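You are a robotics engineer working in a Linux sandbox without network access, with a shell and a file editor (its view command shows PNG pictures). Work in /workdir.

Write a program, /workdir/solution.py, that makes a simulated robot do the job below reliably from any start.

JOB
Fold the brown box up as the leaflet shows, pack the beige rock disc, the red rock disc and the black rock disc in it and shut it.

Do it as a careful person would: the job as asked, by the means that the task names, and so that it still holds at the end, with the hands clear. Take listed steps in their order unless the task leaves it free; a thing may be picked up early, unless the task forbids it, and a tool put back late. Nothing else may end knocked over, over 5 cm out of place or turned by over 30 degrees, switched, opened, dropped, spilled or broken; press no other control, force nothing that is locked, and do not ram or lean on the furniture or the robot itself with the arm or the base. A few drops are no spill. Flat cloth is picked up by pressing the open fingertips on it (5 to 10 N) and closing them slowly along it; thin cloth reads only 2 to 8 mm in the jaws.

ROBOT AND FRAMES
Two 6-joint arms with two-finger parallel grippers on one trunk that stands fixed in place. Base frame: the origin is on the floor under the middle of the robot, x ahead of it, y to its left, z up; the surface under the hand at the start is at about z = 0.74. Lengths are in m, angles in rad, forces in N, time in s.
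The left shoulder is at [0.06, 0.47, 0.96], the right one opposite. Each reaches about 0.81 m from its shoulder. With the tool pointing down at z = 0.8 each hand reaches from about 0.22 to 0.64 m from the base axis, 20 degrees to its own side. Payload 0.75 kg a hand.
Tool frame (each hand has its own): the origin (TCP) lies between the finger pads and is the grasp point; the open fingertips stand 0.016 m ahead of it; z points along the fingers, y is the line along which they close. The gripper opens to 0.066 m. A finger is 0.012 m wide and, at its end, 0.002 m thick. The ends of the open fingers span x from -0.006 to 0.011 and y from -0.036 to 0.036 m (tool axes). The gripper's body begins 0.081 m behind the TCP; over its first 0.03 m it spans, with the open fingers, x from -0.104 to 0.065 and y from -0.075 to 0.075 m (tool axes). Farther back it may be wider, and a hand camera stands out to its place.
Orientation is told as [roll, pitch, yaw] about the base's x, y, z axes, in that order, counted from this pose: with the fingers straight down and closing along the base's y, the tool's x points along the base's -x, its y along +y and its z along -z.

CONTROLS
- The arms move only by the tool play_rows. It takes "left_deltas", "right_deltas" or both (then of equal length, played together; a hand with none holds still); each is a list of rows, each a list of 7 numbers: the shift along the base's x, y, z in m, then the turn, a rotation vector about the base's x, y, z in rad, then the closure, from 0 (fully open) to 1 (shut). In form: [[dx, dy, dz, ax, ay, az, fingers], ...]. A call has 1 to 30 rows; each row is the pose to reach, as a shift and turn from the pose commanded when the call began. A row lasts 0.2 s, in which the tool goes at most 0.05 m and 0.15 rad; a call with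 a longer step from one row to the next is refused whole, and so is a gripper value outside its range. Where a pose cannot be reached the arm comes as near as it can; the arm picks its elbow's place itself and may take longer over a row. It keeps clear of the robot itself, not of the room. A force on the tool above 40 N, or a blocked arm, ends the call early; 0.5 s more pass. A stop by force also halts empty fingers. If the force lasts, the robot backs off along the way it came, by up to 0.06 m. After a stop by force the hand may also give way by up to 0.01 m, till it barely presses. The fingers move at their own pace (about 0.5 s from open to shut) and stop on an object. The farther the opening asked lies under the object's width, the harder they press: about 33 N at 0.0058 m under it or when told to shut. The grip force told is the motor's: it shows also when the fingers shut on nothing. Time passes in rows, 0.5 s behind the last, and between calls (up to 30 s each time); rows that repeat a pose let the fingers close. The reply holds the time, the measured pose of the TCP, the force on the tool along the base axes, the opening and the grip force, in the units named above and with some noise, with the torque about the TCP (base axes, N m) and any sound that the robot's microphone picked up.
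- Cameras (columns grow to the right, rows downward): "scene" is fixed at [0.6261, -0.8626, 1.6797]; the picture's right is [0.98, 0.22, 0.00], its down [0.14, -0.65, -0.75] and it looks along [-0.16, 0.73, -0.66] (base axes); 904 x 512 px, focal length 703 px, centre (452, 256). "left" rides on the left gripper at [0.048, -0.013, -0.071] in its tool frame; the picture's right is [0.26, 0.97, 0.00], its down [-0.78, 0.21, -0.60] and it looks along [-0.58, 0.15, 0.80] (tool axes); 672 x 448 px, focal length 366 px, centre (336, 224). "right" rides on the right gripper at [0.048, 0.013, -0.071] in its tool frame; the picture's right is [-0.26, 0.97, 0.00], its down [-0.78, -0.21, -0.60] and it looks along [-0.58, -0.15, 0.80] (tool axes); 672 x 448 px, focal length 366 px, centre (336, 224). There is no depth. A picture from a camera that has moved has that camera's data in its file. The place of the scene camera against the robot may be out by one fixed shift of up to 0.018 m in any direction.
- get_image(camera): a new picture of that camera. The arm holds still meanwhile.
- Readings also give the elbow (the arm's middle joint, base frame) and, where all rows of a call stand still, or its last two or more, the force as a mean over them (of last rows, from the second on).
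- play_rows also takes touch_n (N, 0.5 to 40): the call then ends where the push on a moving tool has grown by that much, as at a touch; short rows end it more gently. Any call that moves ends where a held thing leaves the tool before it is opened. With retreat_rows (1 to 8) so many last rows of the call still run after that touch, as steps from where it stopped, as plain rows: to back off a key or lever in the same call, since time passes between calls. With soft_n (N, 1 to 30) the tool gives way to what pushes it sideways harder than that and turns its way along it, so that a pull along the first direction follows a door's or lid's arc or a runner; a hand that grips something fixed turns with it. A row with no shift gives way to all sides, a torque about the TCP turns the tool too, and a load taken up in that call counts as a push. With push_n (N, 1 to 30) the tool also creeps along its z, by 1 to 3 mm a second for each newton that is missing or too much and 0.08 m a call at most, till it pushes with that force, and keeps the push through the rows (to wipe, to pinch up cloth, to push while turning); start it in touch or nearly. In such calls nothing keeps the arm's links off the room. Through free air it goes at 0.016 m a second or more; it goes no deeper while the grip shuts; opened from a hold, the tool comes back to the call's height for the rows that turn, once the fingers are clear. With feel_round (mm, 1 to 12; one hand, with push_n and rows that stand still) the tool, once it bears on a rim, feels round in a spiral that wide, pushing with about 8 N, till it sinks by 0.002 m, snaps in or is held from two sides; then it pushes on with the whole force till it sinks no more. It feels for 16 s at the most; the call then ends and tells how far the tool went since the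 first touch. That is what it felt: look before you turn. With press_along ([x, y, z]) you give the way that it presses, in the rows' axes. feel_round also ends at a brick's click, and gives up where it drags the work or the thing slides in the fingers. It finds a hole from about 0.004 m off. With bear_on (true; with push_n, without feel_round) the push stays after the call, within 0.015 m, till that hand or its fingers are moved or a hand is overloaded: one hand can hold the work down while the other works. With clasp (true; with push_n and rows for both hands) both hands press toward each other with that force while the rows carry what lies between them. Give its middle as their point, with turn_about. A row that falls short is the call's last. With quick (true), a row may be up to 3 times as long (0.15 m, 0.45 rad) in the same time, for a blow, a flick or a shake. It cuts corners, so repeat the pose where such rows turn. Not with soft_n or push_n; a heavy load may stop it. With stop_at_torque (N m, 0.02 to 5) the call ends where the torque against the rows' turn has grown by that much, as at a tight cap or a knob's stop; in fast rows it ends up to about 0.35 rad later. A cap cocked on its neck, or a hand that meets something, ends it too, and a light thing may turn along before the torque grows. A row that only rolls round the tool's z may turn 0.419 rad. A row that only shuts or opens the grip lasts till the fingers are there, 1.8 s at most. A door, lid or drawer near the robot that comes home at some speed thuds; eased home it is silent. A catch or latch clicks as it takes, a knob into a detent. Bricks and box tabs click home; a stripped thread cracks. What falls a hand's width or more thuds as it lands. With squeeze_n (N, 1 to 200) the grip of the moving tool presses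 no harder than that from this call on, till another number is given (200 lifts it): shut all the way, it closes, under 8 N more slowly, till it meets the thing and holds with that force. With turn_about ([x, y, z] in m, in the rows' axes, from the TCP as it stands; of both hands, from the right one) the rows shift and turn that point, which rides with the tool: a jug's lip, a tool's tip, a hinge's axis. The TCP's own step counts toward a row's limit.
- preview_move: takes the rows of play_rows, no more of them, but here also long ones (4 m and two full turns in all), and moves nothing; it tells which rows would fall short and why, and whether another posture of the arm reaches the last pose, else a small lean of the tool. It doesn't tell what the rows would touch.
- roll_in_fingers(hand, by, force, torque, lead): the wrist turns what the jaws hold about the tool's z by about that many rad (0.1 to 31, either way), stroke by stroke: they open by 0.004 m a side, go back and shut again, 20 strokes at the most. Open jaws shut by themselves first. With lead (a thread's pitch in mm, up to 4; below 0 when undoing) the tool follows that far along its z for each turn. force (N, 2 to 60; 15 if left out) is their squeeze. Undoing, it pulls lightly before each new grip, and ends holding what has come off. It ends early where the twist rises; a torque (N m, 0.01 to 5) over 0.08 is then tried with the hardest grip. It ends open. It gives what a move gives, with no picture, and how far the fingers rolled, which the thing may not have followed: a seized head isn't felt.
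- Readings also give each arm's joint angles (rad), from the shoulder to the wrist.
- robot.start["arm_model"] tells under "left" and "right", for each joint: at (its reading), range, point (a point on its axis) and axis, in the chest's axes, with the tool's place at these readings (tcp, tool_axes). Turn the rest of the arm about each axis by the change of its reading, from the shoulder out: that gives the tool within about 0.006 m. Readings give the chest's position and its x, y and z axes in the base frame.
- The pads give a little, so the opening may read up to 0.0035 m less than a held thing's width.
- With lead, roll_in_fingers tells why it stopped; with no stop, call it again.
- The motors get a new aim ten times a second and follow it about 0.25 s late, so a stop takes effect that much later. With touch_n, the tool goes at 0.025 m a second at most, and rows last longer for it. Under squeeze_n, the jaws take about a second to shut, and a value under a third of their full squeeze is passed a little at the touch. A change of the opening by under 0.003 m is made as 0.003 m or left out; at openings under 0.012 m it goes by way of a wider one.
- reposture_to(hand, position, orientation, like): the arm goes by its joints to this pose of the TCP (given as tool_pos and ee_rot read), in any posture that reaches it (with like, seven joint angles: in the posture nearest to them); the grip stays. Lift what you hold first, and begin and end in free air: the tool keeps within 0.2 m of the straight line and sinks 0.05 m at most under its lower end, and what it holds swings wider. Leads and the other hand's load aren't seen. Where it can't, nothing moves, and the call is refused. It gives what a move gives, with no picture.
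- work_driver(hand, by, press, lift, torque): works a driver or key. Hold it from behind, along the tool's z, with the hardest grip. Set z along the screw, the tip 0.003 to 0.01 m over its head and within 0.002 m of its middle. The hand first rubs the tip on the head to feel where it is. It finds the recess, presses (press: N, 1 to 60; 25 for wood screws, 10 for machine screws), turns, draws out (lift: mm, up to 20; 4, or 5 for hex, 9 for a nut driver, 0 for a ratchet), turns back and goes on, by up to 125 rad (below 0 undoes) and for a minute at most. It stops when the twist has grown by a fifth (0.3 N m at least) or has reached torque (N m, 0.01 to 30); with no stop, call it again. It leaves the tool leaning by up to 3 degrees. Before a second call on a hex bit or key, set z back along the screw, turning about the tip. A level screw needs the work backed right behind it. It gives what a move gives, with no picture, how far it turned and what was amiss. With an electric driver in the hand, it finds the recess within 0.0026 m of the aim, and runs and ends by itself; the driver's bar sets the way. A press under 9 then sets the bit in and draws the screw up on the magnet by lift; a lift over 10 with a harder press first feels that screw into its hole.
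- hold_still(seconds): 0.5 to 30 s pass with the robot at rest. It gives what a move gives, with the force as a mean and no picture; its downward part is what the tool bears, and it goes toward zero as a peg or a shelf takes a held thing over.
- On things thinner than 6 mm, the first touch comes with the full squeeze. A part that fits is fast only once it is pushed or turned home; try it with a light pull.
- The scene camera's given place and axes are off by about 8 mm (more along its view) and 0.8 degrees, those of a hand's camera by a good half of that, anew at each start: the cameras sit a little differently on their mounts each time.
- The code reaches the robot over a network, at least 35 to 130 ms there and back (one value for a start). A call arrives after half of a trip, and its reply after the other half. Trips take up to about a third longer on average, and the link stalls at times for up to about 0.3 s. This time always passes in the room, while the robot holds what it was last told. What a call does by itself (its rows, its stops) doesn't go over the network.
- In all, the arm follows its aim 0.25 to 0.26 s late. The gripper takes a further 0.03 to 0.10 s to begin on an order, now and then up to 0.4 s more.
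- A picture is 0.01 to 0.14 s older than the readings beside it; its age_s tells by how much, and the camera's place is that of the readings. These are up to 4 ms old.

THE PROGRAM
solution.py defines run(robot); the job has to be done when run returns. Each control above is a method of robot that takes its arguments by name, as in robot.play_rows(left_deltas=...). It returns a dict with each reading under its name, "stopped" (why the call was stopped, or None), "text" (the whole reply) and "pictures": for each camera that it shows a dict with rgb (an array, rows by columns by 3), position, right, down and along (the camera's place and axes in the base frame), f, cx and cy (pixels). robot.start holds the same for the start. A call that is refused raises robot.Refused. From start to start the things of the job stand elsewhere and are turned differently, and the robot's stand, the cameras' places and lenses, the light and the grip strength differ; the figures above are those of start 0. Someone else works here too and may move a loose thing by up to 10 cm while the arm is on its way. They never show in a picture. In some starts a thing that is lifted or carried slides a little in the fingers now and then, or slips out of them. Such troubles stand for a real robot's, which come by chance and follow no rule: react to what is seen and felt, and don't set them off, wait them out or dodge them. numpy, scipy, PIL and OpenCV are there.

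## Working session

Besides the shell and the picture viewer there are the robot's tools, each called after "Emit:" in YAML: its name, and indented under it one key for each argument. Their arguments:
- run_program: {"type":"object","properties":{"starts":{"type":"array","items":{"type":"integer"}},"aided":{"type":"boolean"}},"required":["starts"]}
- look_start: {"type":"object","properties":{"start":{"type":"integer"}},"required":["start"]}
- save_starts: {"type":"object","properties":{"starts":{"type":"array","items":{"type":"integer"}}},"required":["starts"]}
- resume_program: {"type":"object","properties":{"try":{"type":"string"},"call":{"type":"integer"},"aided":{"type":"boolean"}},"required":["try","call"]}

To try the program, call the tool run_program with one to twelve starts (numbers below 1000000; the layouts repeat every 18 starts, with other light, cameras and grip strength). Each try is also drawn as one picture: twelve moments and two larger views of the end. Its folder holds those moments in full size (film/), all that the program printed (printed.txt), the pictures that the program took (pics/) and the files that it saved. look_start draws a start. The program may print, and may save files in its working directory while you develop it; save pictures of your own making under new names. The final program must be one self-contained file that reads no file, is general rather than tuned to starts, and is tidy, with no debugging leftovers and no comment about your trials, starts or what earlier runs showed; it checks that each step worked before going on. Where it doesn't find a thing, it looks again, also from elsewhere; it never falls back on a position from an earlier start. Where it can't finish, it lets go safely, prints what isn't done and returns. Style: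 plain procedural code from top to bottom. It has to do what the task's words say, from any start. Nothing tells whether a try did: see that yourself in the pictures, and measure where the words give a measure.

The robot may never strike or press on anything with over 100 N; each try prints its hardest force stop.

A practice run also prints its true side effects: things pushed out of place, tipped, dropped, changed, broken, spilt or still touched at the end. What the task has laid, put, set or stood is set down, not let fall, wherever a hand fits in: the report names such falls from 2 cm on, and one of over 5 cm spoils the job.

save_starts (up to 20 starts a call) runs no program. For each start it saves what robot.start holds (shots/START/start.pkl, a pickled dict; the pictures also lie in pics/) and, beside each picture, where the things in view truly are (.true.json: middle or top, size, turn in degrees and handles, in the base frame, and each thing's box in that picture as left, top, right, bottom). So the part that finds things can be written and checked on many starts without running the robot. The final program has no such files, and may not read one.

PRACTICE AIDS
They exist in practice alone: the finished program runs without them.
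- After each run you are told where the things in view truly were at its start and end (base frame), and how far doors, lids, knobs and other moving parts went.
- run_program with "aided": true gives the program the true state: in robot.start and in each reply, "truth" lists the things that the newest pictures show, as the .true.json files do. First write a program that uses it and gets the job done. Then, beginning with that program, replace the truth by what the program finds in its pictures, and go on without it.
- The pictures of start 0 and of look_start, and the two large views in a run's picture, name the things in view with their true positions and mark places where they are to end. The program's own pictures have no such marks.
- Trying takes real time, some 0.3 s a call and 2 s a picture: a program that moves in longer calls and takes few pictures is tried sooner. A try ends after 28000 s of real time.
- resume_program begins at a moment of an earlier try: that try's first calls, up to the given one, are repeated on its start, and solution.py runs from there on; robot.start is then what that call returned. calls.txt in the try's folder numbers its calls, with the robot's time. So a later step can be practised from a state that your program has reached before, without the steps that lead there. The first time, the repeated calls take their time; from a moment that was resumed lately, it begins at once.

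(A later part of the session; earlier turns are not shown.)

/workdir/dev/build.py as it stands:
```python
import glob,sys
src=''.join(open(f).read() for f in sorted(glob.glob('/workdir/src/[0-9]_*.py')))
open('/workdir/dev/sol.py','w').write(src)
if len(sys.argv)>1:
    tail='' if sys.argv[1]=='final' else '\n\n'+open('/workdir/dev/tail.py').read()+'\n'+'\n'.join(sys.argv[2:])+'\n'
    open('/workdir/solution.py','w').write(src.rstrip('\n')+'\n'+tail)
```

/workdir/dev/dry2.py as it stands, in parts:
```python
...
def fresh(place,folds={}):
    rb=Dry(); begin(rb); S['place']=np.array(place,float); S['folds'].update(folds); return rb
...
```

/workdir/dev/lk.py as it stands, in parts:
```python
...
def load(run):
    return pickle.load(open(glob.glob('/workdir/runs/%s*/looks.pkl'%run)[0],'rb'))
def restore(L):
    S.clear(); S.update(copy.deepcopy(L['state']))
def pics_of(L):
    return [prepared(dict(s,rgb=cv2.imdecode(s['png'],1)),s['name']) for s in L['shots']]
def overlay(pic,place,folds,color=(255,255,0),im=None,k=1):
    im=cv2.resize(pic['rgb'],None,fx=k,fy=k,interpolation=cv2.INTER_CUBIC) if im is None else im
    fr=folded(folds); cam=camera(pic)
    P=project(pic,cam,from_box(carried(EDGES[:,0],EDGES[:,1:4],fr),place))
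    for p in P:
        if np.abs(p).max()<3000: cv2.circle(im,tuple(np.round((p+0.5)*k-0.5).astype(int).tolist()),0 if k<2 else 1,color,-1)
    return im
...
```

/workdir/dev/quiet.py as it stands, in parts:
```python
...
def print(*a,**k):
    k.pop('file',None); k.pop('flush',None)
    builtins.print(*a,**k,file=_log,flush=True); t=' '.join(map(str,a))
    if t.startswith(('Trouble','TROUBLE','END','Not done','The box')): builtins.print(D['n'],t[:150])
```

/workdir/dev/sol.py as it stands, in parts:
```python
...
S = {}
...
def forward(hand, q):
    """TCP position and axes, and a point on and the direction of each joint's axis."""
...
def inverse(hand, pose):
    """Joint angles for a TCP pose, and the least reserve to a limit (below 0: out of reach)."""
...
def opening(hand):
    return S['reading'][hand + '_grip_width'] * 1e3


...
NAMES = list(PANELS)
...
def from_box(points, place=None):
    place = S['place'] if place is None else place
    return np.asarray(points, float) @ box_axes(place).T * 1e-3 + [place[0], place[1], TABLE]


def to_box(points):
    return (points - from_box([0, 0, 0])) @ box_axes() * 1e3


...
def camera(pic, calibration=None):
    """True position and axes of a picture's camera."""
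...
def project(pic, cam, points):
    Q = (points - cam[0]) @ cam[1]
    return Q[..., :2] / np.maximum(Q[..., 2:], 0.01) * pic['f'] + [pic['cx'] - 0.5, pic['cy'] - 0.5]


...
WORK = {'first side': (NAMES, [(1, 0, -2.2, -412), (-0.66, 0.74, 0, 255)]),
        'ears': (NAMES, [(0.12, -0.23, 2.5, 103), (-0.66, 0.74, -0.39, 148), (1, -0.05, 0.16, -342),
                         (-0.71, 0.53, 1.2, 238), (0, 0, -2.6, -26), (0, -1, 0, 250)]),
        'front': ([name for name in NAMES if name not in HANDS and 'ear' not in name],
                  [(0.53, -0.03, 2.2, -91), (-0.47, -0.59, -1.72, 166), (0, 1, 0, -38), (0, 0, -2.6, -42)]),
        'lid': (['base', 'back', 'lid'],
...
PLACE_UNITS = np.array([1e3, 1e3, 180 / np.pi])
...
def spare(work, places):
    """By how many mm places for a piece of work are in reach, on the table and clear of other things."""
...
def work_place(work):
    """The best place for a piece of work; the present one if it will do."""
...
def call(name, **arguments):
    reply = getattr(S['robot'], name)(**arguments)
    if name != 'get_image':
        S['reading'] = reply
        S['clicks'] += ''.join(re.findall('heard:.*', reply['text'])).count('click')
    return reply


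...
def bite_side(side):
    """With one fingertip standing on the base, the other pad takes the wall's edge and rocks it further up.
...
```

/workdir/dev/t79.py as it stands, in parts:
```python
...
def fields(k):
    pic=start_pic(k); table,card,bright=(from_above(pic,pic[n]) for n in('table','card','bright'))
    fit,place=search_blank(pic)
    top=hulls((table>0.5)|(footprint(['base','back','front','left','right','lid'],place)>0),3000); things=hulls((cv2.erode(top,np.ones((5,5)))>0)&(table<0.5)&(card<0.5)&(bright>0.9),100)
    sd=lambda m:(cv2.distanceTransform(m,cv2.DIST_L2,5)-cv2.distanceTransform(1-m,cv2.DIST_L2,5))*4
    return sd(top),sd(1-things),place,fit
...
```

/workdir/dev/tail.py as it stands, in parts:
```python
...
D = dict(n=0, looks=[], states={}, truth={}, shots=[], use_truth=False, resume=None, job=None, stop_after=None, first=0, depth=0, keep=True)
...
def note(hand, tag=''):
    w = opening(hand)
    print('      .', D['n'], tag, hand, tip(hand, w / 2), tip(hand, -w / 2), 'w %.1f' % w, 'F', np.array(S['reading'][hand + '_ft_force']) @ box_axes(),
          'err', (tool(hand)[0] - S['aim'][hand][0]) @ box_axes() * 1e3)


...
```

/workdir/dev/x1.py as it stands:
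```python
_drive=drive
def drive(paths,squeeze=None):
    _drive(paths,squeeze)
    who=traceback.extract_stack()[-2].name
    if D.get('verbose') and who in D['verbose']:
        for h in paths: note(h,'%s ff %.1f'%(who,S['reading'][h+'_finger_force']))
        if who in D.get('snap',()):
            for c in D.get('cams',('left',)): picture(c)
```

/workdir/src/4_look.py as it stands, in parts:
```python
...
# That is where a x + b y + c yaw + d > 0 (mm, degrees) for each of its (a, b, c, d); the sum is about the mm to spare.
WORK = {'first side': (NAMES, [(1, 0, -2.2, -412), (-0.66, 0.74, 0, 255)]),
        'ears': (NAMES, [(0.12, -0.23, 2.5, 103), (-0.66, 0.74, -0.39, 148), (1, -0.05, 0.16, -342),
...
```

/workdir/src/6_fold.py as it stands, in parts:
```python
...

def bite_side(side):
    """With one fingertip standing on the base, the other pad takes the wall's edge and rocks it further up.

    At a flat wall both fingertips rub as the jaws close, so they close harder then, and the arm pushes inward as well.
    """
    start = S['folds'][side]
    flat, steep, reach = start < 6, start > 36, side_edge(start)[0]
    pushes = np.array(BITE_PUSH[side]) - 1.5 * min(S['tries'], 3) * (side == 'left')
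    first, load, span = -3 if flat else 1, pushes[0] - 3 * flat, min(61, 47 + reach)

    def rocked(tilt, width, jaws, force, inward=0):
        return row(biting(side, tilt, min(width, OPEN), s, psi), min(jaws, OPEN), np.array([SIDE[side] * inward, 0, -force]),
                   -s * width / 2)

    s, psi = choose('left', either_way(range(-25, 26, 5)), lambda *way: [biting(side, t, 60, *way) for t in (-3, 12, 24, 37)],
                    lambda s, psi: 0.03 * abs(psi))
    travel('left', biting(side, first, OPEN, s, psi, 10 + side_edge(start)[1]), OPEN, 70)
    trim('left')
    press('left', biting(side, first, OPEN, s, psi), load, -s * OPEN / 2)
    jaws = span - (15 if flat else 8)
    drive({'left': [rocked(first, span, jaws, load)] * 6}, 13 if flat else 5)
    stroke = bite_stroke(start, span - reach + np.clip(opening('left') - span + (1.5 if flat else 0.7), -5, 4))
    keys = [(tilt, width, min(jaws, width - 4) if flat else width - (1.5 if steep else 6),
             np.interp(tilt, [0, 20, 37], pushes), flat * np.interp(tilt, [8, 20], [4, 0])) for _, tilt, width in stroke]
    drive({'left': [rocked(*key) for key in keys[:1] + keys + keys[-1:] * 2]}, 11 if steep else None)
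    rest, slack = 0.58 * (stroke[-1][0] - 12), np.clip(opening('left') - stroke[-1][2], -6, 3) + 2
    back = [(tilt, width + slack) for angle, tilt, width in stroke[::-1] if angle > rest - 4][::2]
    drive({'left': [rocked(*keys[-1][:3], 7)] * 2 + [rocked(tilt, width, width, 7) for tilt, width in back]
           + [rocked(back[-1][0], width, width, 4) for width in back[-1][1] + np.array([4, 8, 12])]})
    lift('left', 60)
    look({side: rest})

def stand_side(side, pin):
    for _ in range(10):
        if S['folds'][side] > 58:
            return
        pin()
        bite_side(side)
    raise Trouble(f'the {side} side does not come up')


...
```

Emit:
resume_program:
  try: "114_start117"
  call: 59
  aided: true

```text
start 117: the program ran to its end; ended at 113 s after 12 calls; force stops 0; side effects: disc box front is still touched; disc box right front ear is still touched; picture: runs/116_start117/film.png
truly, at the start (base frame, m): brown box middle [0.294, 0.091, 0.741], turned -36.0 degrees; rock disc middle [0.619, -0.18, 0.753], turned 59.0 degrees; brown box inside top [0.295, 0.093, 0.743], turned -36.0 degrees; rock disc middle [0.542, -0.157, 0.753], turned 74.0 degrees; rock disc middle [0.465, -0.135, 0.753], turned 89.0 degrees; brown box back wall middle [0.343, 0.159, 0.741], turned to -0.0 degrees (shut 90.0, open 0.0); brown box lid middle [0.389, 0.222, 0.741], turned to -0.0 degrees (shut 90.0, open 0.0); brown box right back ear middle [0.438, 0.089, 0.741], turned to 0.0 degrees (shut 90.0, open 0.0); brown box right side middle [0.389, 0.022, 0.741], turned to 0.0 degrees (shut 90.0, open 0.0); brown box left back ear middle [0.247, 0.228, 0.741], turned to 0.0 degrees (shut 90.0, open 0.0); brown box left side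 middle [0.198, 0.161, 0.741], turned to 0.0 degrees (shut 90.0, open 0.0); brown box front wall middle [0.245, 0.024, 0.741], turned to -0.0 degrees (shut 90.0, open 0.0); brown box right lid wing middle [0.477, 0.16, 0.741], turned to 0.0 degrees (shut 90.0, open 0.0); brown box left lid wing middle [0.303, 0.287, 0.741], turned to 0.0 degrees (shut 90.0, open 0.0); brown box wall top middle [0.23, 0.004, 0.741], turned to -0.0 degrees (shut 90.0, open 0.0); brown box right front ear middle [0.339, -0.047, 0.741], turned to -0.0 degrees (shut 90.0, open 0.0)
truly, at the end (base frame, m): brown box middle [0.359, 0.086, 0.742], turned -35.0 degrees; rock disc middle [0.619, -0.18, 0.753], turned 59.0 degrees; brown box inside top [0.36, 0.088, 0.743], turned -35.0 degrees; rock disc middle [0.542, -0.157, 0.753], turned 74.0 degrees; rock disc middle [0.465, -0.135, 0.753], turned 89.0 degrees; brown box right front ear middle [0.407, -0.051, 0.741], turned to 0.0 degrees (shut 90.0, open 0.0); brown box right side middle [0.456, 0.018, 0.741], turned to -0.0 degrees (shut 90.0, open 0.0); brown box left side middle [0.263, 0.154, 0.742], turned to 0.0 degrees (shut 90.0, open 0.0); brown box front wall middle [0.312, 0.018, 0.741], turned to -0.0 degrees (shut 90.0, open 0.0); brown box wall top middle [0.297, -0.002, 0.741], turned to 0.2 degrees (shut 90.0, open 0.0); brown box left back ear middle [0.31, 0.222, 0.742], turned to 0.0 degrees (shut 90.0, open 0.0); brown box inner wall middle [0.283, -0.022, 0.742], turned to -0.0 degrees (shut 90.0, open 0.0); brown box left front ear middle [0.214, 0.084, 0.742], turned to 0.0 degrees (shut 90.0, open 0.0); brown box back wall middle [0.407, 0.154, 0.742], turned to -0.0 degrees (shut 90.0, open 0.0); brown box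 right back ear middle [0.503, 0.086, 0.742], turned to 0.0 degrees (shut 90.0, open 0.0); brown box left lid wing middle [0.366, 0.282, 0.742], turned to 0.0 degrees (shut 90.0, open 0.0)
truly, parts that move: brown box back wall turns from 90 (shut) to 0 (open) degrees: -0 at the start, -0 to -0 on the way, -0 at the end; brown box lid turns from 90 (shut) to 0 (open) degrees: -0 at the start, -0 to -0 on the way, 0 at the end; brown box right back ear turns from 90 (shut) to 0 (open) degrees: 0 at the start, 0 to 0 on the way, 0 at the end; brown box right side turns from 90 (shut) to 0 (open) degrees: 0 at the start, 0 to 0 on the way, -0 at the end; brown box left back ear turns from 90 (shut) to 0 (open) degrees: 0 at the start, 0 to 0 on the way, 0 at the end; brown box left side turns from 90 (shut) to 0 (open) degrees: 0 at the start, 0 to 0.1 on the way, 0 at the end; brown box front wall turns from 90 (shut) to 0 (open) degrees: -0 at the start, -0 to -0 on the way, -0 at the end; brown box right lid wing turns from 90 (shut) to 0 (open) degrees: 0 at the start, 0 to 0 on the way, 0 at the end
59 t=96 bite_side('left',)
      . 60 travel n=16 ff 0.0 left [-144.9    0.2    6.3] [-79.    0.2   9.6] w 66.0 F [ 2.1 -0.4  2.5] err [-0.1  0.1 -0.2]
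            tau [-0.1  3.6  1.6  0.5 -0.4 -0.2] bias [-1.3  1.8 -2.  -1.3  0.3  2.3] q [1.  0.5 2.  0.1 0.6 1.9]
      . 61 press n=6 ff 0.0 left [-145.    -0.9   -0.6] [-80.   -0.6   2.4] w 65.1 F [ 6.6 -1.8 19.2] err [-0.7 -0.7 -0.2]
            tau [-0.   9.7  4.8 -0.2  0.5  0. ] bias [-2.2  0.9 -0.3  2.9 -2.6 -1.8] q [1.  0.5 2.  0.1 0.5 1.8]
      . 63 bite_side n=6 ff 11.2 left [-138.    -0.2    0.2] [-82.4  -0.2   2.8] w 55.7 F [-3.2  0.8 21. ] err [-0.8 -0.1  0.3]
            tau [-0.1 10.   2.4 -0.1  0.3  0.1] bias [-2.2  0.9 -0.3  2.9 -2.6 -1.8] q [1.  0.5 2.  0.1 0.5 1.8]
      . 65 bite_side n=20 ff 0.1 left [-117.9   -0.4   29.7] [-82.5  -0.5   3.7] w 43.9 F [-6.6  1.1 19.9] err [ 0.1 -0.5 -3.1]
            tau [-0.4 10.2 -0.6 -0.1 -0.7  0.1] bias [-2.2  0.9 -0.3  2.9 -2.6 -1.8] q [0.9 0.9 1.4 0.2 1.5 1.8]
      . 67 bite_side n=10 ff 0.1 left [-140.    -0.9   20.5] [-78.7  -1.2   3.3] w 63.7 F [ 6.8 -2.2 -0.1] err [ 1.  -1.  -0.4]
            tau [-0.1 -1.6  1.8  0.1  0.1  0. ] bias [-2.2  0.9 -0.3  2.9 -2.6 -1.8] q [0.9 0.6 1.8 0.2 1.  1.8]
      . 69 lift n=6 ff 0.0 left [-141.3   -1.    80. ] [-80.1  -1.2  62.5] w 63.7 F [-0.3  0.  -3.9] err [-0.3 -1.  -1.1]
            tau [-0.1 -3.4 -2.1 -0.1  0.4  0.1] bias [-2.2  0.9 -0.3  2.9 -2.6 -1.8] q [0.9 0.5 1.7 0.2 1.2 1.8]
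    71 look moved [0.4 0.8 0.1] err [-4.9 -0.8 -0.1]  cpu 0.8
END calls 71 t 112.5
```

```bash
cd /workdir; ls runs/116_start117/pics; python3 - <<'EOF'
import cv2,glob,numpy as np
fs=sorted(glob.glob('runs/116_start117/pics/*left.png'))[:4]
ims=[cv2.imread(f) for f in fs]
print(fs)
cv2.imwrite('v.png',np.vstack([np.hstack(ims[:2]),np.hstack(ims[2:4])]))
EOF
```

```text
077_left.json
077_left.png
079_left.json
079_left.png
082_left.json
082_left.png
084_left.json
084_left.png
086_scene.json
086_scene.png
087_left.json
087_left.png
['runs/116_start117/pics/077_left.png', 'runs/116_start117/pics/079_left.png', 'runs/116_start117/pics/082_left.png', 'runs/116_start117/pics/084_left.png']
```

View /workdir/v.png

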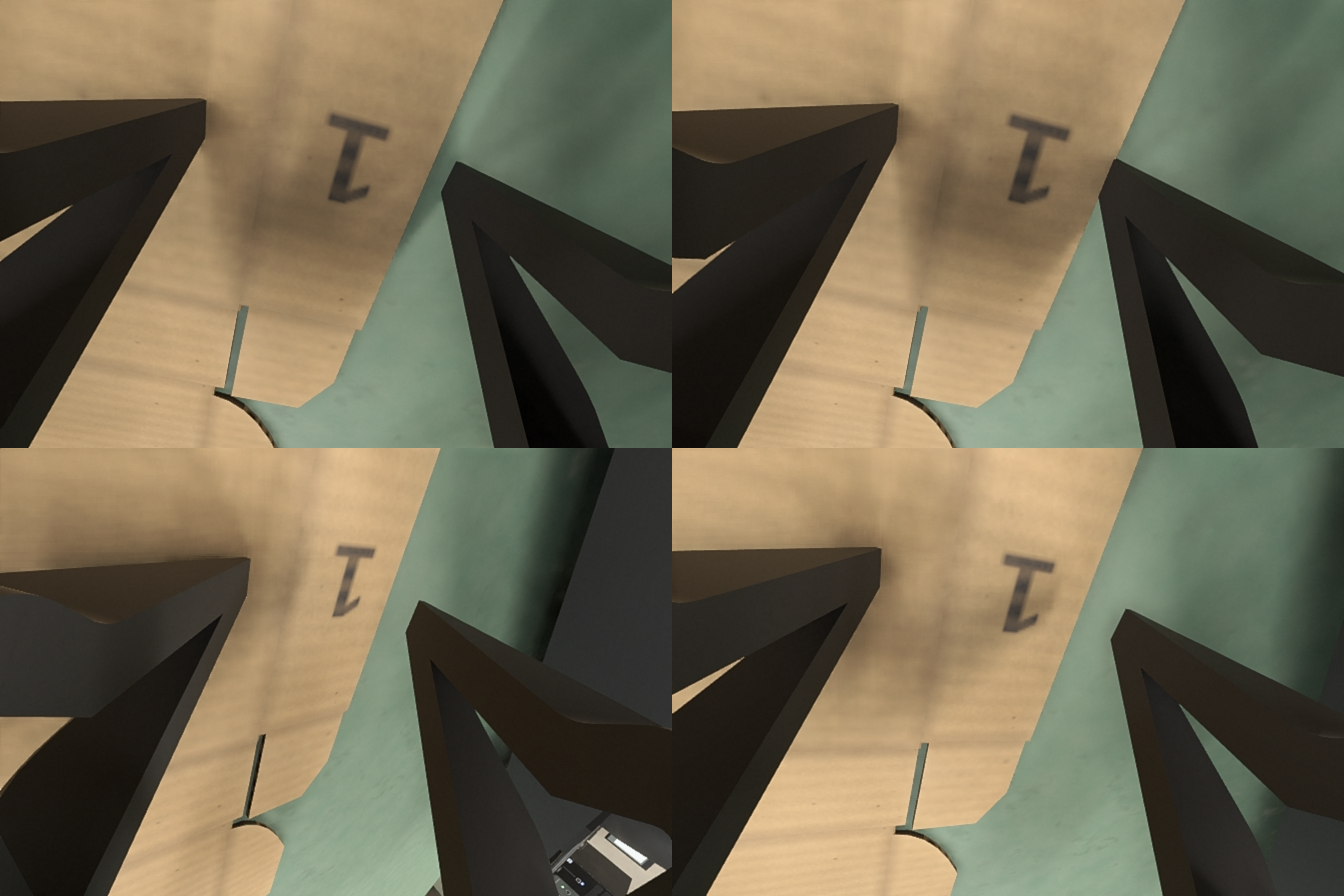

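```bash
cd /workdir/dev; python3 build.py; cat > t100.py <<'EOF'
from lk import *
import json
Ls=load('116_start117'); L=Ls[-1]; restore(L)
print(np.round(S['calibration']['left'][6:]*1e3,1), np.round(S['calibration']['right'][6:]*1e3,1), np.round(S['calibration']['scene']*1e3,1))
print(len(L['shots']))
st=pickle.load(open('/workdir/runs/114_start117/states.pkl','rb'))
L=[l for l in load('114_start117') if l['n']==67][0]; restore(L)
pic=[p for p in pics_of(L) if p['name']=='left'][0]
im=overlay(pic,S['place'],S['folds'],k=2)
p,R=forward('left',pic['joints']+S['calibration']['left'][:6])[:2]
w=opening('left')/2e3; print(w)
for y in (w,-w):
  for x in (-0.006,0.011,0.0025):
    for z in (0.016,):
        u=project(pic,camera(pic),p+R@[x,y,z]); cv2.circle(im,tuple(np.round((u+0.5)*2).astype(int).tolist()),3,(255,0,0),-1)
cv2.imwrite('/workdir/v.png',im[...,::-1])
EOF
python3 t100.py
```

```text
[-5.9  3.9 -1.   0.9  6.5  0. ] [-11.8  -0.8   3.6  -6.5   2.8  -0.1] [  5.9 -15.3 -21.2  -4.2  -9.4   0.6]
2
0.0322
```

View /workdir/v.png

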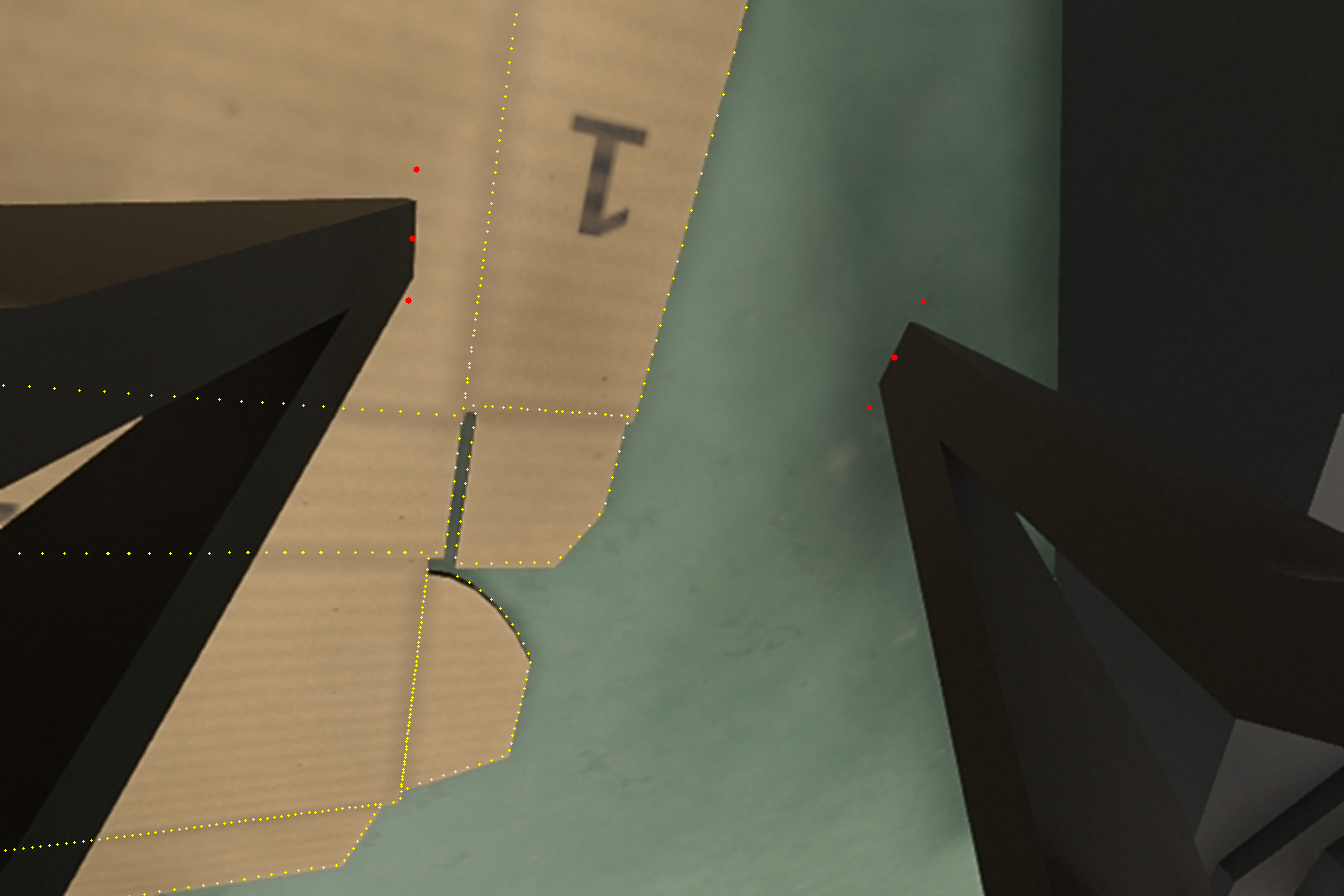

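```bash
cd /workdir/dev; cat > t101.py <<'EOF'
from lk import *
import json
L=[l for l in load('114_start117') if l['n']==67][0]; restore(L)
ref=[p for p in pics_of(L) if p['name']=='left'][0]
p0,R0=forward('left',ref['joints'])[:2]; mp,mR=R0.T@(ref['told'][0]-p0),R0.T@ref['told'][1]
out=[]
for n,w in (('077',65.1),('079',55.7)):
    j=json.load(open(f'/workdir/runs/116_start117/pics/{n}_left.json'))
    if n=='077': print(j)
    R=np.array([j['right'],j['down'],j['along']]).T if 'right' in j else None
    R=Rotation.from_matrix(R).as_matrix(); Rt=R@mR.T; pt=np.array(j['position'])-Rt@mp
    q=inverse('left',(pt,Rt))[0]
    rgb=cv2.imread(f'/workdir/runs/116_start117/pics/{n}_left.png')[...,::-1].copy()
    pic=dict(ref,rgb=rgb,joints=q,told=(np.array(j['position']),R))
    im=cv2.resize(rgb,None,fx=5,fy=5,interpolation=cv2.INTER_CUBIC)
    for z,c in ((0,(0,0,255)),(2.6,(255,255,0))):
        for u in project(pic,camera(pic),from_box([(-139.8,y,z) for y in range(-40,41,2)])): cv2.circle(im,tuple(np.round((u+0.5)*5).astype(int).tolist()),2,c,-1)
    p,Rr=forward('left',q+S['calibration']['left'][:6])[:2]
    for y in (w/2e3,-w/2e3):
        print(to_box(p+Rr@[0.003,y,0.016]))
        for x in (-0.002,0.008): 
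            u=project(pic,camera(pic),p+Rr@[x,y,0.016]); cv2.circle(im,tuple(np.round((u+0.5)*5).astype(int).tolist()),3,(255,0,0),-1)
    out.append(im[500:1300,1850:2500])
cv2.imwrite('/workdir/v.png',np.hstack(out)[...,::-1])
EOF
python3 t101.py
```

```text
{'position': [0.2518, 0.1097, 0.8326], 'right': [-0.9481, 0.3164, -0.0303], 'down': [0.2577, 0.8209, 0.5096], 'along': [0.1861, 0.4753, -0.8599], 'f': 365.5, 'cx': 336.0, 'cy': 224.0, 'age_s': 0.128}
[-145.1   -1.3    0.1]
[-80.1  -1.1   3.3]
[-138.3   -0.7    0.4]
[-82.7  -0.8   3. ]
```

View /workdir/v.png

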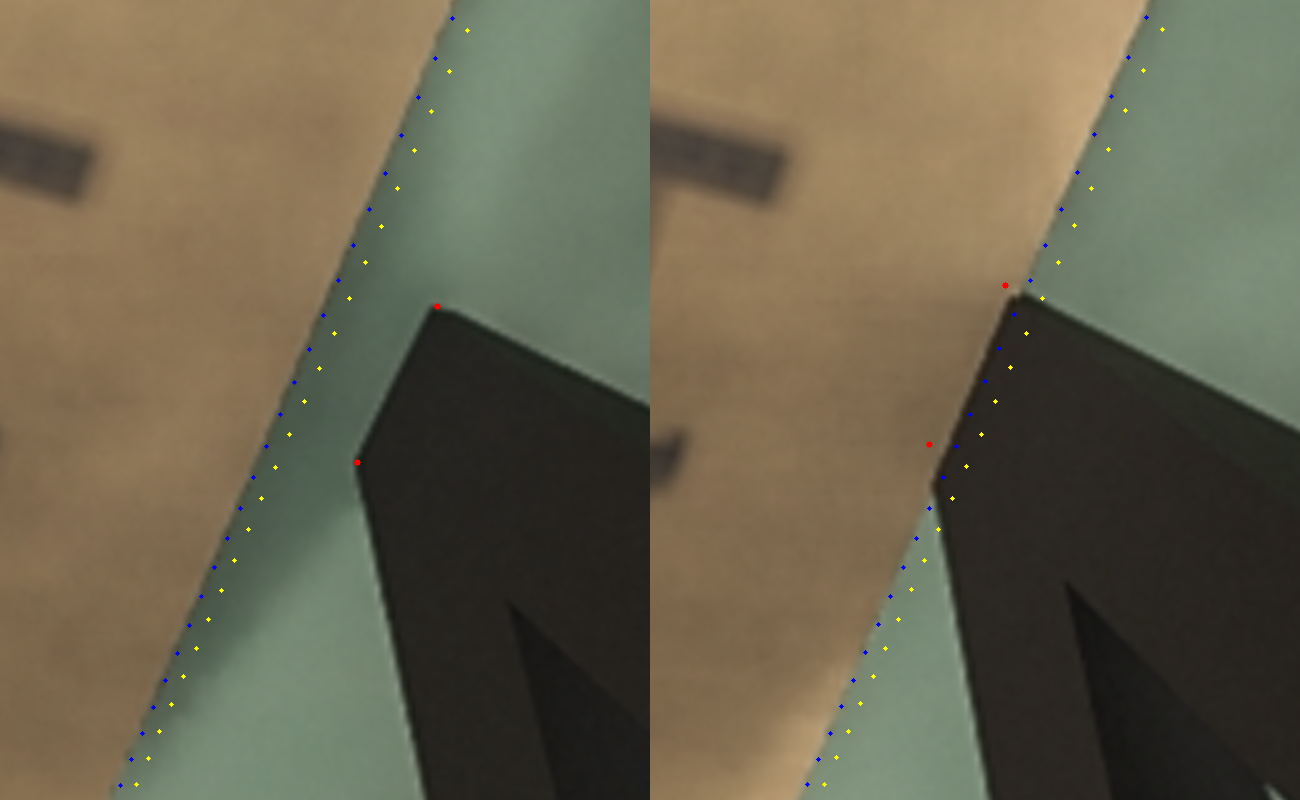

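```bash
cd /workdir; cat > dev/x4a.py <<'EOF'
D['resume']=('114_start117',59)
def job():
    def d(paths,squeeze=None):
        who=traceback.extract_stack()[-2].name; path=paths['left']
        parts=[path[k:k+1] for k in range(7)]+[path[7:]] if who=='bite_side' and len(path)>15 else [path]
        for part in parts:
            _drive({'left':part},squeeze)
            note('left','%s n=%d ff %.1f'%(who,len(part),S['reading']['left_finger_force']))
            if len(parts)>1:
                r=call('get_image',camera='left'); print('         wall',[t['now'] for t in r['truth'] if t['name']=='brown box left side'])
    globals()['drive']=d
    bite_side('left')
D['job']=job
EOF
python3 dev/build.py dev "$(cat dev/x1.py dev/x4a.py)"
```

```text
(no output)
```

Emit:
resume_program:
  try: "114_start117"
  call: 59
  aided: true

```text
start 117: the program ran to its end; ended at 118 s after 23 calls; force stops 0; side effects: disc box front is still touched; disc box right front ear is still touched; picture: runs/117_start117/film.png
truly, at the start (base frame, m): brown box middle [0.294, 0.091, 0.741], turned -36.0 degrees; rock disc middle [0.619, -0.18, 0.753], turned 59.0 degrees; brown box inside top [0.295, 0.093, 0.743], turned -36.0 degrees; rock disc middle [0.542, -0.157, 0.753], turned 74.0 degrees; rock disc middle [0.465, -0.135, 0.753], turned 89.0 degrees; brown box back wall middle [0.343, 0.159, 0.741], turned to -0.0 degrees (shut 90.0, open 0.0); brown box lid middle [0.389, 0.222, 0.741], turned to -0.0 degrees (shut 90.0, open 0.0); brown box right back ear middle [0.438, 0.089, 0.741], turned to 0.0 degrees (shut 90.0, open 0.0); brown box right side middle [0.389, 0.022, 0.741], turned to 0.0 degrees (shut 90.0, open 0.0); brown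 box left back ear middle [0.247, 0.228, 0.741], turned to 0.0 degrees (shut 90.0, open 0.0); brown box left side middle [0.198, 0.161, 0.741], turned to 0.0 degrees (shut 90.0, open 0.0); brown box front wall middle [0.245, 0.024, 0.741], turned to -0.0 degrees (shut 90.0, open 0.0); brown box right lid wing middle [0.477, 0.16, 0.741], turned to 0.0 degrees (shut 90.0, open 0.0); brown box left lid wing middle [0.303, 0.287, 0.741], turned to 0.0 degrees (shut 90.0, open 0.0); brown box wall top middle [0.23, 0.004, 0.741], turned to -0.0 degrees (shut 90.0, open 0.0); brown box right front ear middle [0.339, -0.047, 0.741], turned to -0.0 degrees (shut 90.0, open 0.0)
truly, at the end (base frame, m): brown box middle [0.359, 0.086, 0.742], turned -35.0 degrees; rock disc middle [0.619, -0.18, 0.753], turned 59.0 degrees; brown box inside top [0.36, 0.088, 0.743], turned -35.0 degrees; rock disc middle [0.542, -0.157, 0.753], turned 74.0 degrees; rock disc middle [0.465, -0.135, 0.753], turned 89.0 degrees; brown box right front ear middle [0.407, -0.052, 0.741], turned to 0.0 degrees (shut 90.0, open 0.0); brown box right side middle [0.456, 0.018, 0.741], turned to -0.0 degrees (shut 90.0, open 0.0); brown box left side middle [0.263, 0.154, 0.742], turned to 0.0 degrees (shut 90.0, open 0.0); brown box front wall middle [0.312, 0.018, 0.741], turned to -0.0 degrees (shut 90.0, open 0.0); brown box wall top middle [0.297, -0.002, 0.741], turned to 0.2 degrees (shut 90.0, open 0.0); brown box left back ear middle [0.31, 0.221, 0.742], turned to 0.0 degrees (shut 90.0, open 0.0); brown box inner wall middle [0.283, -0.022, 0.742], turned to -0.0 degrees (shut 90.0, open 0.0); brown box left front ear middle [0.214, 0.084, 0.742], turned to 0.0 degrees (shut 90.0, open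 0.0); brown box back wall middle [0.407, 0.154, 0.742], turned to -0.0 degrees (shut 90.0, open 0.0); brown box right back ear middle [0.503, 0.086, 0.742], turned to 0.1 degrees (shut 90.0, open 0.0); brown box left lid wing middle [0.366, 0.282, 0.742], turned to 0.0 degrees (shut 90.0, open 0.0)
truly, parts that move: brown box back wall turns from 90 (shut) to 0 (open) degrees: -0 at the start, -0 to -0 on the way, -0 at the end; brown box lid turns from 90 (shut) to 0 (open) degrees: -0 at the start, -0 to -0 on the way, 0 at the end; brown box right back ear turns from 90 (shut) to 0 (open) degrees: 0 at the start, 0 to 0.1 on the way, 0.1 at the end; brown box right side turns from 90 (shut) to 0 (open) degrees: 0 at the start, 0 to 0 on the way, -0 at the end; brown box left back ear turns from 90 (shut) to 0 (open) degrees: 0 at the start, 0 to 0 on the way, 0 at the end; brown box left side turns from 90 (shut) to 0 (open) degrees: 0 at the start, 0 to 11 on the way, 0 at the end; brown box front wall turns from 90 (shut) to 0 (open) degrees: -0 at the start, -0 to -0 on the way, -0 at the end; brown box right lid wing turns from 90 (shut) to 0 (open) degrees: 0 at the start, 0 to 0 on the way, 0 at the end
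59 t=96 bite_side('left',)
      . 60 travel n=16 ff 0.0 left [-145.5    0.4    6.4] [-79.6   0.5   9.7] w 66.0 F [ 1.7 -0.1  2.8] err [-0.7  0.4 -0.2]
      . 61 press n=6 ff 0.0 left [-145.6    0.3   -0.3] [-80.5   0.9   2.7] w 65.1 F [ 4.6 -0.9 18.8] err [-1.3  0.6  0.1]
      . 62 bite_side n=6 ff 11.4 left [-138.8    0.7   -0.2] [-83.2   0.9   2.1] w 55.7 F [-3.9  2.4 19.2] err [-1.6  0.7 -0.2]
      . 63 bite_side n=1 ff 11.1 left [-138.2    0.9   -0.1] [-82.6   1.    2.2] w 55.7 F [-12.5   2.2  26.8] err [-2.9  0.9 -0.4]
         wall [0.4]
      . 65 bite_side n=1 ff 10.6 left [-138.7    0.7   -0.1] [-83.1   1.    2.1] w 55.7 F [-13.    2.2  27.2] err [-3.3  0.8 -0.4]
         wall [0.4]
      . 67 bite_side n=1 ff 11.5 left [-138.1    0.5    1.5] [-82.4   0.7   2.5] w 55.7 F [-13.6   2.4  27.7] err [-2.8  0.5 -0.2]
         wall [2.2]
      . 69 bite_side n=1 ff 10.7 left [-138.4    1.     2.4] [-83.    1.1   1.9] w 55.4 F [-13.1   2.5  26.6] err [-2.4  1.1 -1. ]
         wall [4.2]
      . 71 bite_side n=1 ff 13.2 left [-137.3    0.5    5.4] [-81.9   0.6   2.8] w 55.4 F [-13.1   2.5  26.3] err [-1.3  0.5 -0.2]
         wall [7.3]
      . 73 bite_side n=1 ff 11.9 left [-137.4    1.1    8. ] [-82.5   1.2   2.5] w 55.2 F [-14.3   4.1  24.8] err [-1.7  1.1 -0.5]
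         wall [11.0]
      . 75 bite_side n=1 ff 0.1 left [-127.5    1.1    8.3] [-83.    1.1   2.1] w 44.9 F [-7.5  1.1 21.2] err [ 2.6  1.1 -1.9]
         wall [-0.0]
      . 77 bite_side n=13 ff 0.0 left [-117.1    0.8   29. ] [-81.9   1.    3.1] w 43.7 F [-6.8  1.5 20. ] err [ 0.8  0.8 -3.7]
         wall [0.0]
      . 79 bite_side n=10 ff 0.2 left [-139.9   -0.2   21.1] [-78.6  -0.3   3.7] w 63.7 F [ 6.1 -1.4 -0.9] err [ 1.2 -0.2  0.1]
      . 80 lift n=6 ff 0.0 left [-140.1   -1.2   80.4] [-78.9  -1.4  62.8] w 63.7 F [-0.1 -1.2 -3.1] err [ 0.9 -1.3 -0.7]
    82 look moved [0.4 0.8 0.1] err [-4.8 -0.8 -0.1]  cpu 0.7
END calls 82 t 117.9
```

```bash
cd /workdir; python3 - <<'EOF'
import glob,re,os
for d in sorted(glob.glob('runs/*_start*'),key=lambda d:int(d.split('/')[1].split('_')[0])):
    if int(d.split('/')[1].split('_')[0])<92: continue
    f=d+'/log.txt' if os.path.exists(d+'/log.txt') else d+'/printed.txt'
    L=open(f).read().split('\n'); out=[]; side=None
    for l in L:
        m=re.search(r"bite_side\('(\w+)'",l)
        if m: side=m.group(1); out.append(side[0].upper()); continue
        if side and 'passed its limit' in l and '>>' in l: out[-1]+='!'+re.search(r'at (\d+) N',l).group(1); side=None
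        if side and ' look ' in l and 'moved' in l:
            m=re.search(r'%s (\d+)'%side,l); mv=re.search(r'moved \[\s*(\S+)\s+(\S+)',l)
            out[-1]+=(m.group(1) if m else '-')+('s' if abs(float(mv.group(1)))>2.5 else ''); side=None
    if out: print(d,' '.join(out))
EOF
```

```text
runs/099_start22 L L
runs/100_start22 L23 L28 L45 L76 R5s R15s R27s R39 R74
runs/101_start22 R9s R21 R27s
runs/102_start22 R12s R27 R41s
runs/105_start26 L!47 L22 L35 L52 L76 R21s R24s R38 R75
runs/105_start18 L22 L27 L40 L75 R20s R30 R47 R76
runs/105_start21 L22 L27 L43 L76 R20s R28s R45 R76
runs/109_start32 L23 L73 R21s R37 R77
runs/109_start141 L23 L38 L!51 L77 R11s R28 R45 R74
runs/109_start109 L23 L28 L47 L76 R15s R24 R39 R74
runs/111_start141 L!45
runs/114_start113 L23 L31 L46 L75 R13s R28 R44 R77
runs/114_start115 L23 L29 L47 L77 R20s R27 R44 R78
runs/114_start117 L- L- L- L- L- L- L- L23 L27 L46 L76 R16s R22s R33s R51 R76
runs/114_start110 L!41 L!70 L22 L71 R22s R34 R49 R76
runs/115_start110 L!41
runs/116_start117 L-
runs/117_start117 L-
```

```bash
cd /workdir/dev; cat dry2.py | head -70; cat > t102.py <<'EOF'
from dry2 import *
import sol
F=pickle.load(open('/workdir/dev/fields.pkl','rb')); L=pickle.load(open('/workdir/dev/lay.pkl','rb'))
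sol.picture=lambda n:n; sol.map_table=lambda p:None
def dist(place): return np.linalg.norm(from_box([-112,0,0],place)[:2]-[0.06,0.47])*1e3
old=list(WORK['first side'][1])
for K in range(18):
    rb=fresh(L[K]['box']); S['top']=(F[K][0]>0).astype('u1'); S['things']=(F[K][1]<0).astype('u1'); out=[]
    for extra in ([],[(0.6,-0.8,0.6,-60)],[(0.6,-0.8,0.6,-80)]):
        WORK['first side']=(NAMES,old+extra)
        p=work_place('first side'); out.append('%s d=%.0f spare %.0f'%(p*PLACE_UNITS,dist(p),spare('first side',p)[0]))
    print(K,S['place']*PLACE_UNITS,'d=%.0f'%dist(S['place']),' | '.join(out))
EOF
python3 t102.py
```

```text
"""runs the program against a stand-in robot that follows its aims exactly"""
import sys,pickle,time; sys.path.insert(0,'/workdir/dev')
import sol; from sol import *
np.set_printoptions(precision=2,suppress=True,linewidth=220)
class Refused(Exception): pass
class Dry:
    Refused=Refused
    def __init__(s):
        s.t=0; s.n=0; s.low=9; s.log=[]
        s.start={h+'_joint angles':list(np.insert(inverse(h,PARK[h])[0],2,0)) for h in HANDS}
    def reply(s):
        r=dict(stopped=None,text='',t=s.t); s.n+=1
        for h in HANDS:
            r[h+'_joint angles']=list(np.insert(inverse(h,S['aim'][h])[0],2,0)); r[h+'_ft_force']=[0,0,20]
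            r[h+'_grip_width']=max(S['width'][h],S.get('thing',2.6) if h=='left' else S.get('thingr',8.5))*1e-3
        if S['width']['right']==8: r['text']='heard: click, click'
        return r
    def play_rows(s,**k):
        s.t+=0.2*len(k.get('left_deltas') or k['right_deltas'])+0.5; return s.reply()
    def hold_still(s,seconds): s.t+=seconds; return s.reply()
    def reposture_to(s,**k): return s.reply()
_cf=sol.command_for
def command_for(hand,pose,push=None,finger=0.):
    r=np.r_[reserves(hand,pose),gap(hand,pose,S['aim'][OTHER[hand]])/0.025+0.3]; rb=S['robot']
    f=sys._getframe(1); names=[]
    while f and len(names)<6: names.append(f.f_code.co_name); f=f.f_back
    names=[n for n in names if n not in('drive','move','<listcomp>','trim','press','grip','lift','front_stroke')]
    rb.log.append((hand,'/'.join(names[:2]),r,pose)); return _cf(hand,pose,push,finger)
sol.command_for=command_for
def worst(rb,lim=0.7):
    out={}
    for h,n,r,_ in rb.log: out[h,n]=np.minimum(out.get((h,n),r),r)
    return {k:v for k,v in out.items() if v.min()<lim}
def fresh(place,folds={}):
    rb=Dry(); begin(rb); S['place']=np.array(place,float); S['folds'].update(folds); return rb
if __name__=='__main__':
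    L=pickle.load(open('/workdir/dev/lay.pkl','rb'))
    rb=fresh(L[int(sys.argv[1])]['box'])
    for title,step in STEPS[1:]:
        t=time.time(); S['thingr']=40 if step is pack else 8.5; step(); print(title,'sim',round(rb.t),'calls',rb.n,'cpu',round(time.time()-t,1))
        for k,v in worst(rb).items(): print('    ',k,v)
        rb.log=[]
0 [317. 175. -45.] d=280 [340. 175. -45.] d=295 spare 27 | [345. 120. -45.] d=340 spare 24 | [365. 110. -45.] d=360 spare 24
1 [372.  75. -69.] d=398 [372.  75. -69.] d=398 spare 65 | [372.  75. -69.] d=398 spare 62 | [372.  75. -69.] d=398 spare 42
2 [322. 180. -48.] d=279 [322. 180. -48.] d=279 spare 16 | [355. 125. -48.] d=342 spare 24 | [375. 115. -48.] d=363 spare 24
3 [357.  63. -37.] d=398 [357.  63. -37.] d=398 spare 26 | [357.  63. -37.] d=398 spare 26 | [357.  63. -37.] d=398 spare 26
4 [318.  87. -33.] d=361 [365.  85. -33.] d=387 spare 26 | [365.  85. -33.] d=387 spare 26 | [365.  85. -33.] d=387 spare 26
5 [335. 100. -54.] d=349 [335. 100. -54.] d=349 spare 42 | [335. 100. -54.] d=349 spare 29 | [345.  85. -54.] d=367 spare 27
6 [382. 220. -46.] d=297 [382. 220. -46.] d=297 spare 71 | [410. 165. -46.] d=353 spare 26 | [410. 140. -46.] d=369 spare 26
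7 [370.  91. -44.] d=379 [370.  91. -44.] d=379 spare 55 | [370.  91. -44.] d=379 spare 55 | [370.  91. -44.] d=379 spare 43
8 [325. 159. -45.] d=297 [325. 159. -45.] d=297 spare 12 | [345. 120. -45.] d=340 spare 24 | [365. 110. -45.] d=360 spare 24
9 [294.  91. -36.] d=344 [360.  90. -36.] d=378 spare 27 | [360.  90. -36.] d=378 spare 27 | [360.  90. -36.] d=378 spare 27
10 [320. 101. -53.] d=339 [320. 101. -53.] d=339 spare 25 | [320. 101. -53.] d=339 spare 19 | [340.  85. -53.] d=364 spare 24
11 [364.  66. -52.] d=394 [364.  66. -52.] d=394 spare 64 | [364.  66. -52.] d=394 spare 64 | [364.  66. -52.] d=394 spare 54
12 [314.  94. -55.] d=342 [314.  94. -55.] d=342 spare 23 | [314.  94. -55.] d=342 spare 20 | [330.  75. -55.] d=366 spare 25
13 [374.  80. -28.] d=400 [374.  80. -28.] d=400 spare 24 | [374.  80. -28.] d=400 spare 24 | [374.  80. -28.] d=400 spare 24
14 [313.  75. -62.] d=358 [313.  75. -62.] d=358 spare 37 | [313.  75. -62.] d=358 spare 31 | [313.  75. -62.] d=358 spare 11
15 [329. 180. -47.] d=284 [329. 180. -47.] d=284 spare 20 | [355. 125. -47.] d=342 spare 25 | [375. 115. -47.] d=363 spare 25
16 [324. 105. -54.] d=338 [324. 105. -54.] d=338 spare 31 | [324. 105. -54.] d=338 spare 18 | [335.  80. -54.] d=365 spare 25
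17 [323.  96. -53.] d=345 [323.  96. -53.] d=345 spare 28 | [323.  96. -53.] d=345 spare 25 | [335.  80. -53.] d=365 spare 25
```

```bash
cd /workdir; python3 - <<'EOF'
p='src/4_look.py'; s=open(p).read()
s=s.replace("[(1, 0, -2.2, -412), (-0.66, 0.74, 0, 255)]","[(1, 0, -2.2, -412), (-0.66, 0.74, 0, 255), (0.6, -0.8, 0.6, -65)]")
open(p,'w').write(s)
p='src/6_fold.py'; s=open(p).read()
s=s.replace('''def bite_side(side):
    """With one fingertip standing on the base, the other pad takes the wall's edge and rocks it further up.

    At a flat wall both fingertips rub as the jaws close, so they close harder then, and the arm pushes inward as well.
''','''def bite_side(side, harder):
    """With one fingertip standing on the base, the other pad takes the wall's edge and rocks it further up.

    At a flat wall both fingertips rub as the jaws close, so they close harder then, and the arm pushes inward as well.
    harder (N) is added to the squeeze.
''')
s=s.replace("* 6}, 13 if flat else 5)","* 6}, (13 if flat else 5) + harder)")
s=s.replace("flat * np.interp(tilt, [8, 20], [4, 0]))","flat * np.interp(tilt, [8, 20], [4 + harder / 2, 0]))")
s=s.replace('''    for _ in range(10):
        if S['folds'][side] > 58:
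            return
        pin()
        bite_side(side)
''','''    misses = 0
    for _ in range(10):
        start = S['folds'][side]
        if start > 58:
            return
        pin()
        bite_side(side, (0, 3, 6)[misses % 3])
        misses = misses + 1 if S['folds'][side] < start + 3 else 0
''')
open(p,'w').write(s)
EOF
cat > dev/x4a.py <<'EOF'
D['resume']=('114_start117',59)
D['verbose']=('bite_side','press')
def job():
    for harder in (3,3,6,6):
        bite_side('left',harder)
        if S['folds']['left']>6: break
D['job']=job
EOF
python3 dev/build.py dev "$(cat dev/x1.py dev/x4a.py)"
```

```text
(no output)
```

Emit:
resume_program:
  try: "114_start117"
  call: 59
  aided: true

```text
start 117: the program ran to its end; ended at 145 s after 25 calls; force stops 0; side effects: disc box front is still touched; disc box right front ear is still touched; picture: runs/118_start117/film.png
truly, at the start (base frame, m): brown box middle [0.294, 0.091, 0.741], turned -36.0 degrees; rock disc middle [0.619, -0.18, 0.753], turned 59.0 degrees; brown box inside top [0.295, 0.093, 0.743], turned -36.0 degrees; rock disc middle [0.542, -0.157, 0.753], turned 74.0 degrees; rock disc middle [0.465, -0.135, 0.753], turned 89.0 degrees; brown box back wall middle [0.343, 0.159, 0.741], turned to -0.0 degrees (shut 90.0, open 0.0); brown box lid middle [0.389, 0.222, 0.741], turned to -0.0 degrees (shut 90.0, open 0.0); brown box right back ear middle [0.438, 0.089, 0.741], turned to 0.0 degrees (shut 90.0, open 0.0); brown box right side middle [0.389, 0.022, 0.741], turned to 0.0 degrees (shut 90.0, open 0.0); brown box left back ear middle [0.247, 0.228, 0.741], turned to 0.0 degrees (shut 90.0, open 0.0); brown box left side middle [0.198, 0.161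, 0.741], turned to 0.0 degrees (shut 90.0, open 0.0); brown box front wall middle [0.245, 0.024, 0.741], turned to -0.0 degrees (shut 90.0, open 0.0); brown box right lid wing middle [0.477, 0.16, 0.741], turned to 0.0 degrees (shut 90.0, open 0.0); brown box left lid wing middle [0.303, 0.287, 0.741], turned to 0.0 degrees (shut 90.0, open 0.0); brown box wall top middle [0.23, 0.004, 0.741], turned to -0.0 degrees (shut 90.0, open 0.0); brown box right front ear middle [0.339, -0.047, 0.741], turned to -0.0 degrees (shut 90.0, open 0.0)
truly, at the end (base frame, m): brown box middle [0.36, 0.086, 0.742], turned -35.0 degrees; rock disc middle [0.619, -0.18, 0.753], turned 59.0 degrees; brown box inside top [0.361, 0.088, 0.743], turned -35.0 degrees; rock disc middle [0.542, -0.157, 0.753], turned 74.0 degrees; rock disc middle [0.465, -0.135, 0.753], turned 89.0 degrees; brown box right front ear middle [0.407, -0.051, 0.741], turned to 0.0 degrees (shut 90.0, open 0.0); brown box left side middle [0.264, 0.153, 0.75], turned to 21.8 degrees (shut 90.0, open 0.0); brown box right side middle [0.456, 0.018, 0.741], turned to -0.0 degrees (shut 90.0, open 0.0); brown box front wall middle [0.312, 0.018, 0.741], turned to -0.0 degrees (shut 90.0, open 0.0); brown box wall top middle [0.297, -0.002, 0.741], turned to 0.2 degrees (shut 90.0, open 0.0); brown box left back ear middle [0.312, 0.221, 0.75], turned to 0.0 degrees (shut 90.0, open 0.0); brown box inner wall middle [0.283, -0.022, 0.742], turned to -0.0 degrees (shut 90.0, open 0.0); brown box left front ear middle [0.215, 0.083, 0.75], turned to 0.0 degrees (shut 90.0, open 0.0); brown box back wall middle [0.407, 0.154, 0.742], turned to -0.0 degrees (shut 90.0, open 0.0); brown box right back ear middle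 [0.504, 0.086, 0.742], turned to 0.1 degrees (shut 90.0, open 0.0); brown box left lid wing middle [0.366, 0.282, 0.742], turned to 0.0 degrees (shut 90.0, open 0.0)
truly, parts that move: brown box back wall turns from 90 (shut) to 0 (open) degrees: -0 at the start, -0 to -0 on the way, -0 at the end; brown box lid turns from 90 (shut) to 0 (open) degrees: -0 at the start, -0 to -0 on the way, 0 at the end; brown box right back ear turns from 90 (shut) to 0 (open) degrees: 0 at the start, 0 to 0.1 on the way, 0.1 at the end; brown box right side turns from 90 (shut) to 0 (open) degrees: 0 at the start, 0 to 0 on the way, -0 at the end; brown box left back ear turns from 90 (shut) to 0 (open) degrees: 0 at the start, 0 to 0 on the way, 0 at the end; brown box left side turns from 90 (shut) to 0 (open) degrees: 0 at the start, 0 to 48.2 on the way, 21.8 at the end; brown box front wall turns from 90 (shut) to 0 (open) degrees: -0 at the start, -0 to -0 on the way, -0 at the end; brown box right lid wing turns from 90 (shut) to 0 (open) degrees: 0 at the start, 0 to 0 on the way, 0 at the end
59 t=96 bite_side('left', 3)
      . 61 press ff 0.0 left [-145.6    0.3   -0.3] [-80.6   0.9   2.7] w 65.1 F [ 4.6 -0.9 19. ] err [-1.3  0.6  0.1]
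      . 62 bite_side ff 15.2 left [-138.7    1.    -0.1] [-84.1   1.    2. ] w 54.7 F [-3.9  2.5 23.5] err [-1.9  0.9 -0.3]
      . 63 bite_side ff 0.2 left [-120.5    1.2   30.4] [-83.5   1.4   2.9] w 46.2 F [-9.4  2.8 21.6] err [-1.8  1.2 -2.9]
      . 64 bite_side ff 0.7 left [-138.8   -0.2   21. ] [-78.5  -0.4   3.3] w 62.8 F [ 6.7 -1.6 -0.6] err [ 1.4 -0.3 -0.2]
    67 look moved [0.4 0.8 0. ] err [-4.9 -0.7 -0.1]  cpu 0.7
67 t=112 bite_side('left', 3)
      . 69 press ff 0.1 left [-145.3   -1.    -0.1] [-80.4  -0.3   3.1] w 64.9 F [ 6.  -0.7 22. ] err [-1.1 -0.6  0.4]
      . 70 bite_side ff 15.3 left [-137.9   -0.3    0.2] [-83.8  -0.1   2.4] w 54.1 F [-3.   1.1 23.6] err [-1.4 -0.2  0.1]
      . 71 bite_side ff 0.2 left [-120.7   -0.6   30.4] [-84.1  -0.6   2.9] w 45.8 F [-10.1   2.9  22.2] err [-2.2 -0.7 -2.9]
      . 72 bite_side ff 0.2 left [-138.4   -0.9   20.7] [-78.1  -1.3   3.5] w 62.8 F [ 6.5 -1.5 -0.9] err [ 1.7 -1.   0. ]
    75 look moved [ 0.1 -0.   0. ] err [-4.8 -0.7 -0.1]  cpu 0.7
75 t=128 bite_side('left', 6)
      . 78 press ff 0.1 left [-145.4   -1.4   -0.8] [-80.6  -0.8   2.2] w 64.9 F [ 6.4 -1.3 18.6] err [-1.2 -1.2 -0.3]
      . 79 bite_side ff 18.5 left [-138.8   -0.7    0.2] [-86.1  -1.    2.2] w 52.7 F [-3.1  1.8 19.1] err [-3. -1.  0.]
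      . 80 bite_side ff 6.1 left [-123.9   -0.7   32.3] [-86.2  -1.1   3.6] w 47.4 F [-12.7   3.1  20.2] err [-4.8 -1.3 -1.7]
      . 81 bite_side ff 0.2 left [-141.4    0.5   21.6] [-79.8   0.8   3.4] w 64.2 F [ 5.8 -2.2 -3.3] err [0.2 0.4 0.2]
    84 look moved [ 0.2 -0.   0. ] err [-5.2 -0.8 -0. ] left 22 cpu 0.7
END calls 84 t 144.8
```

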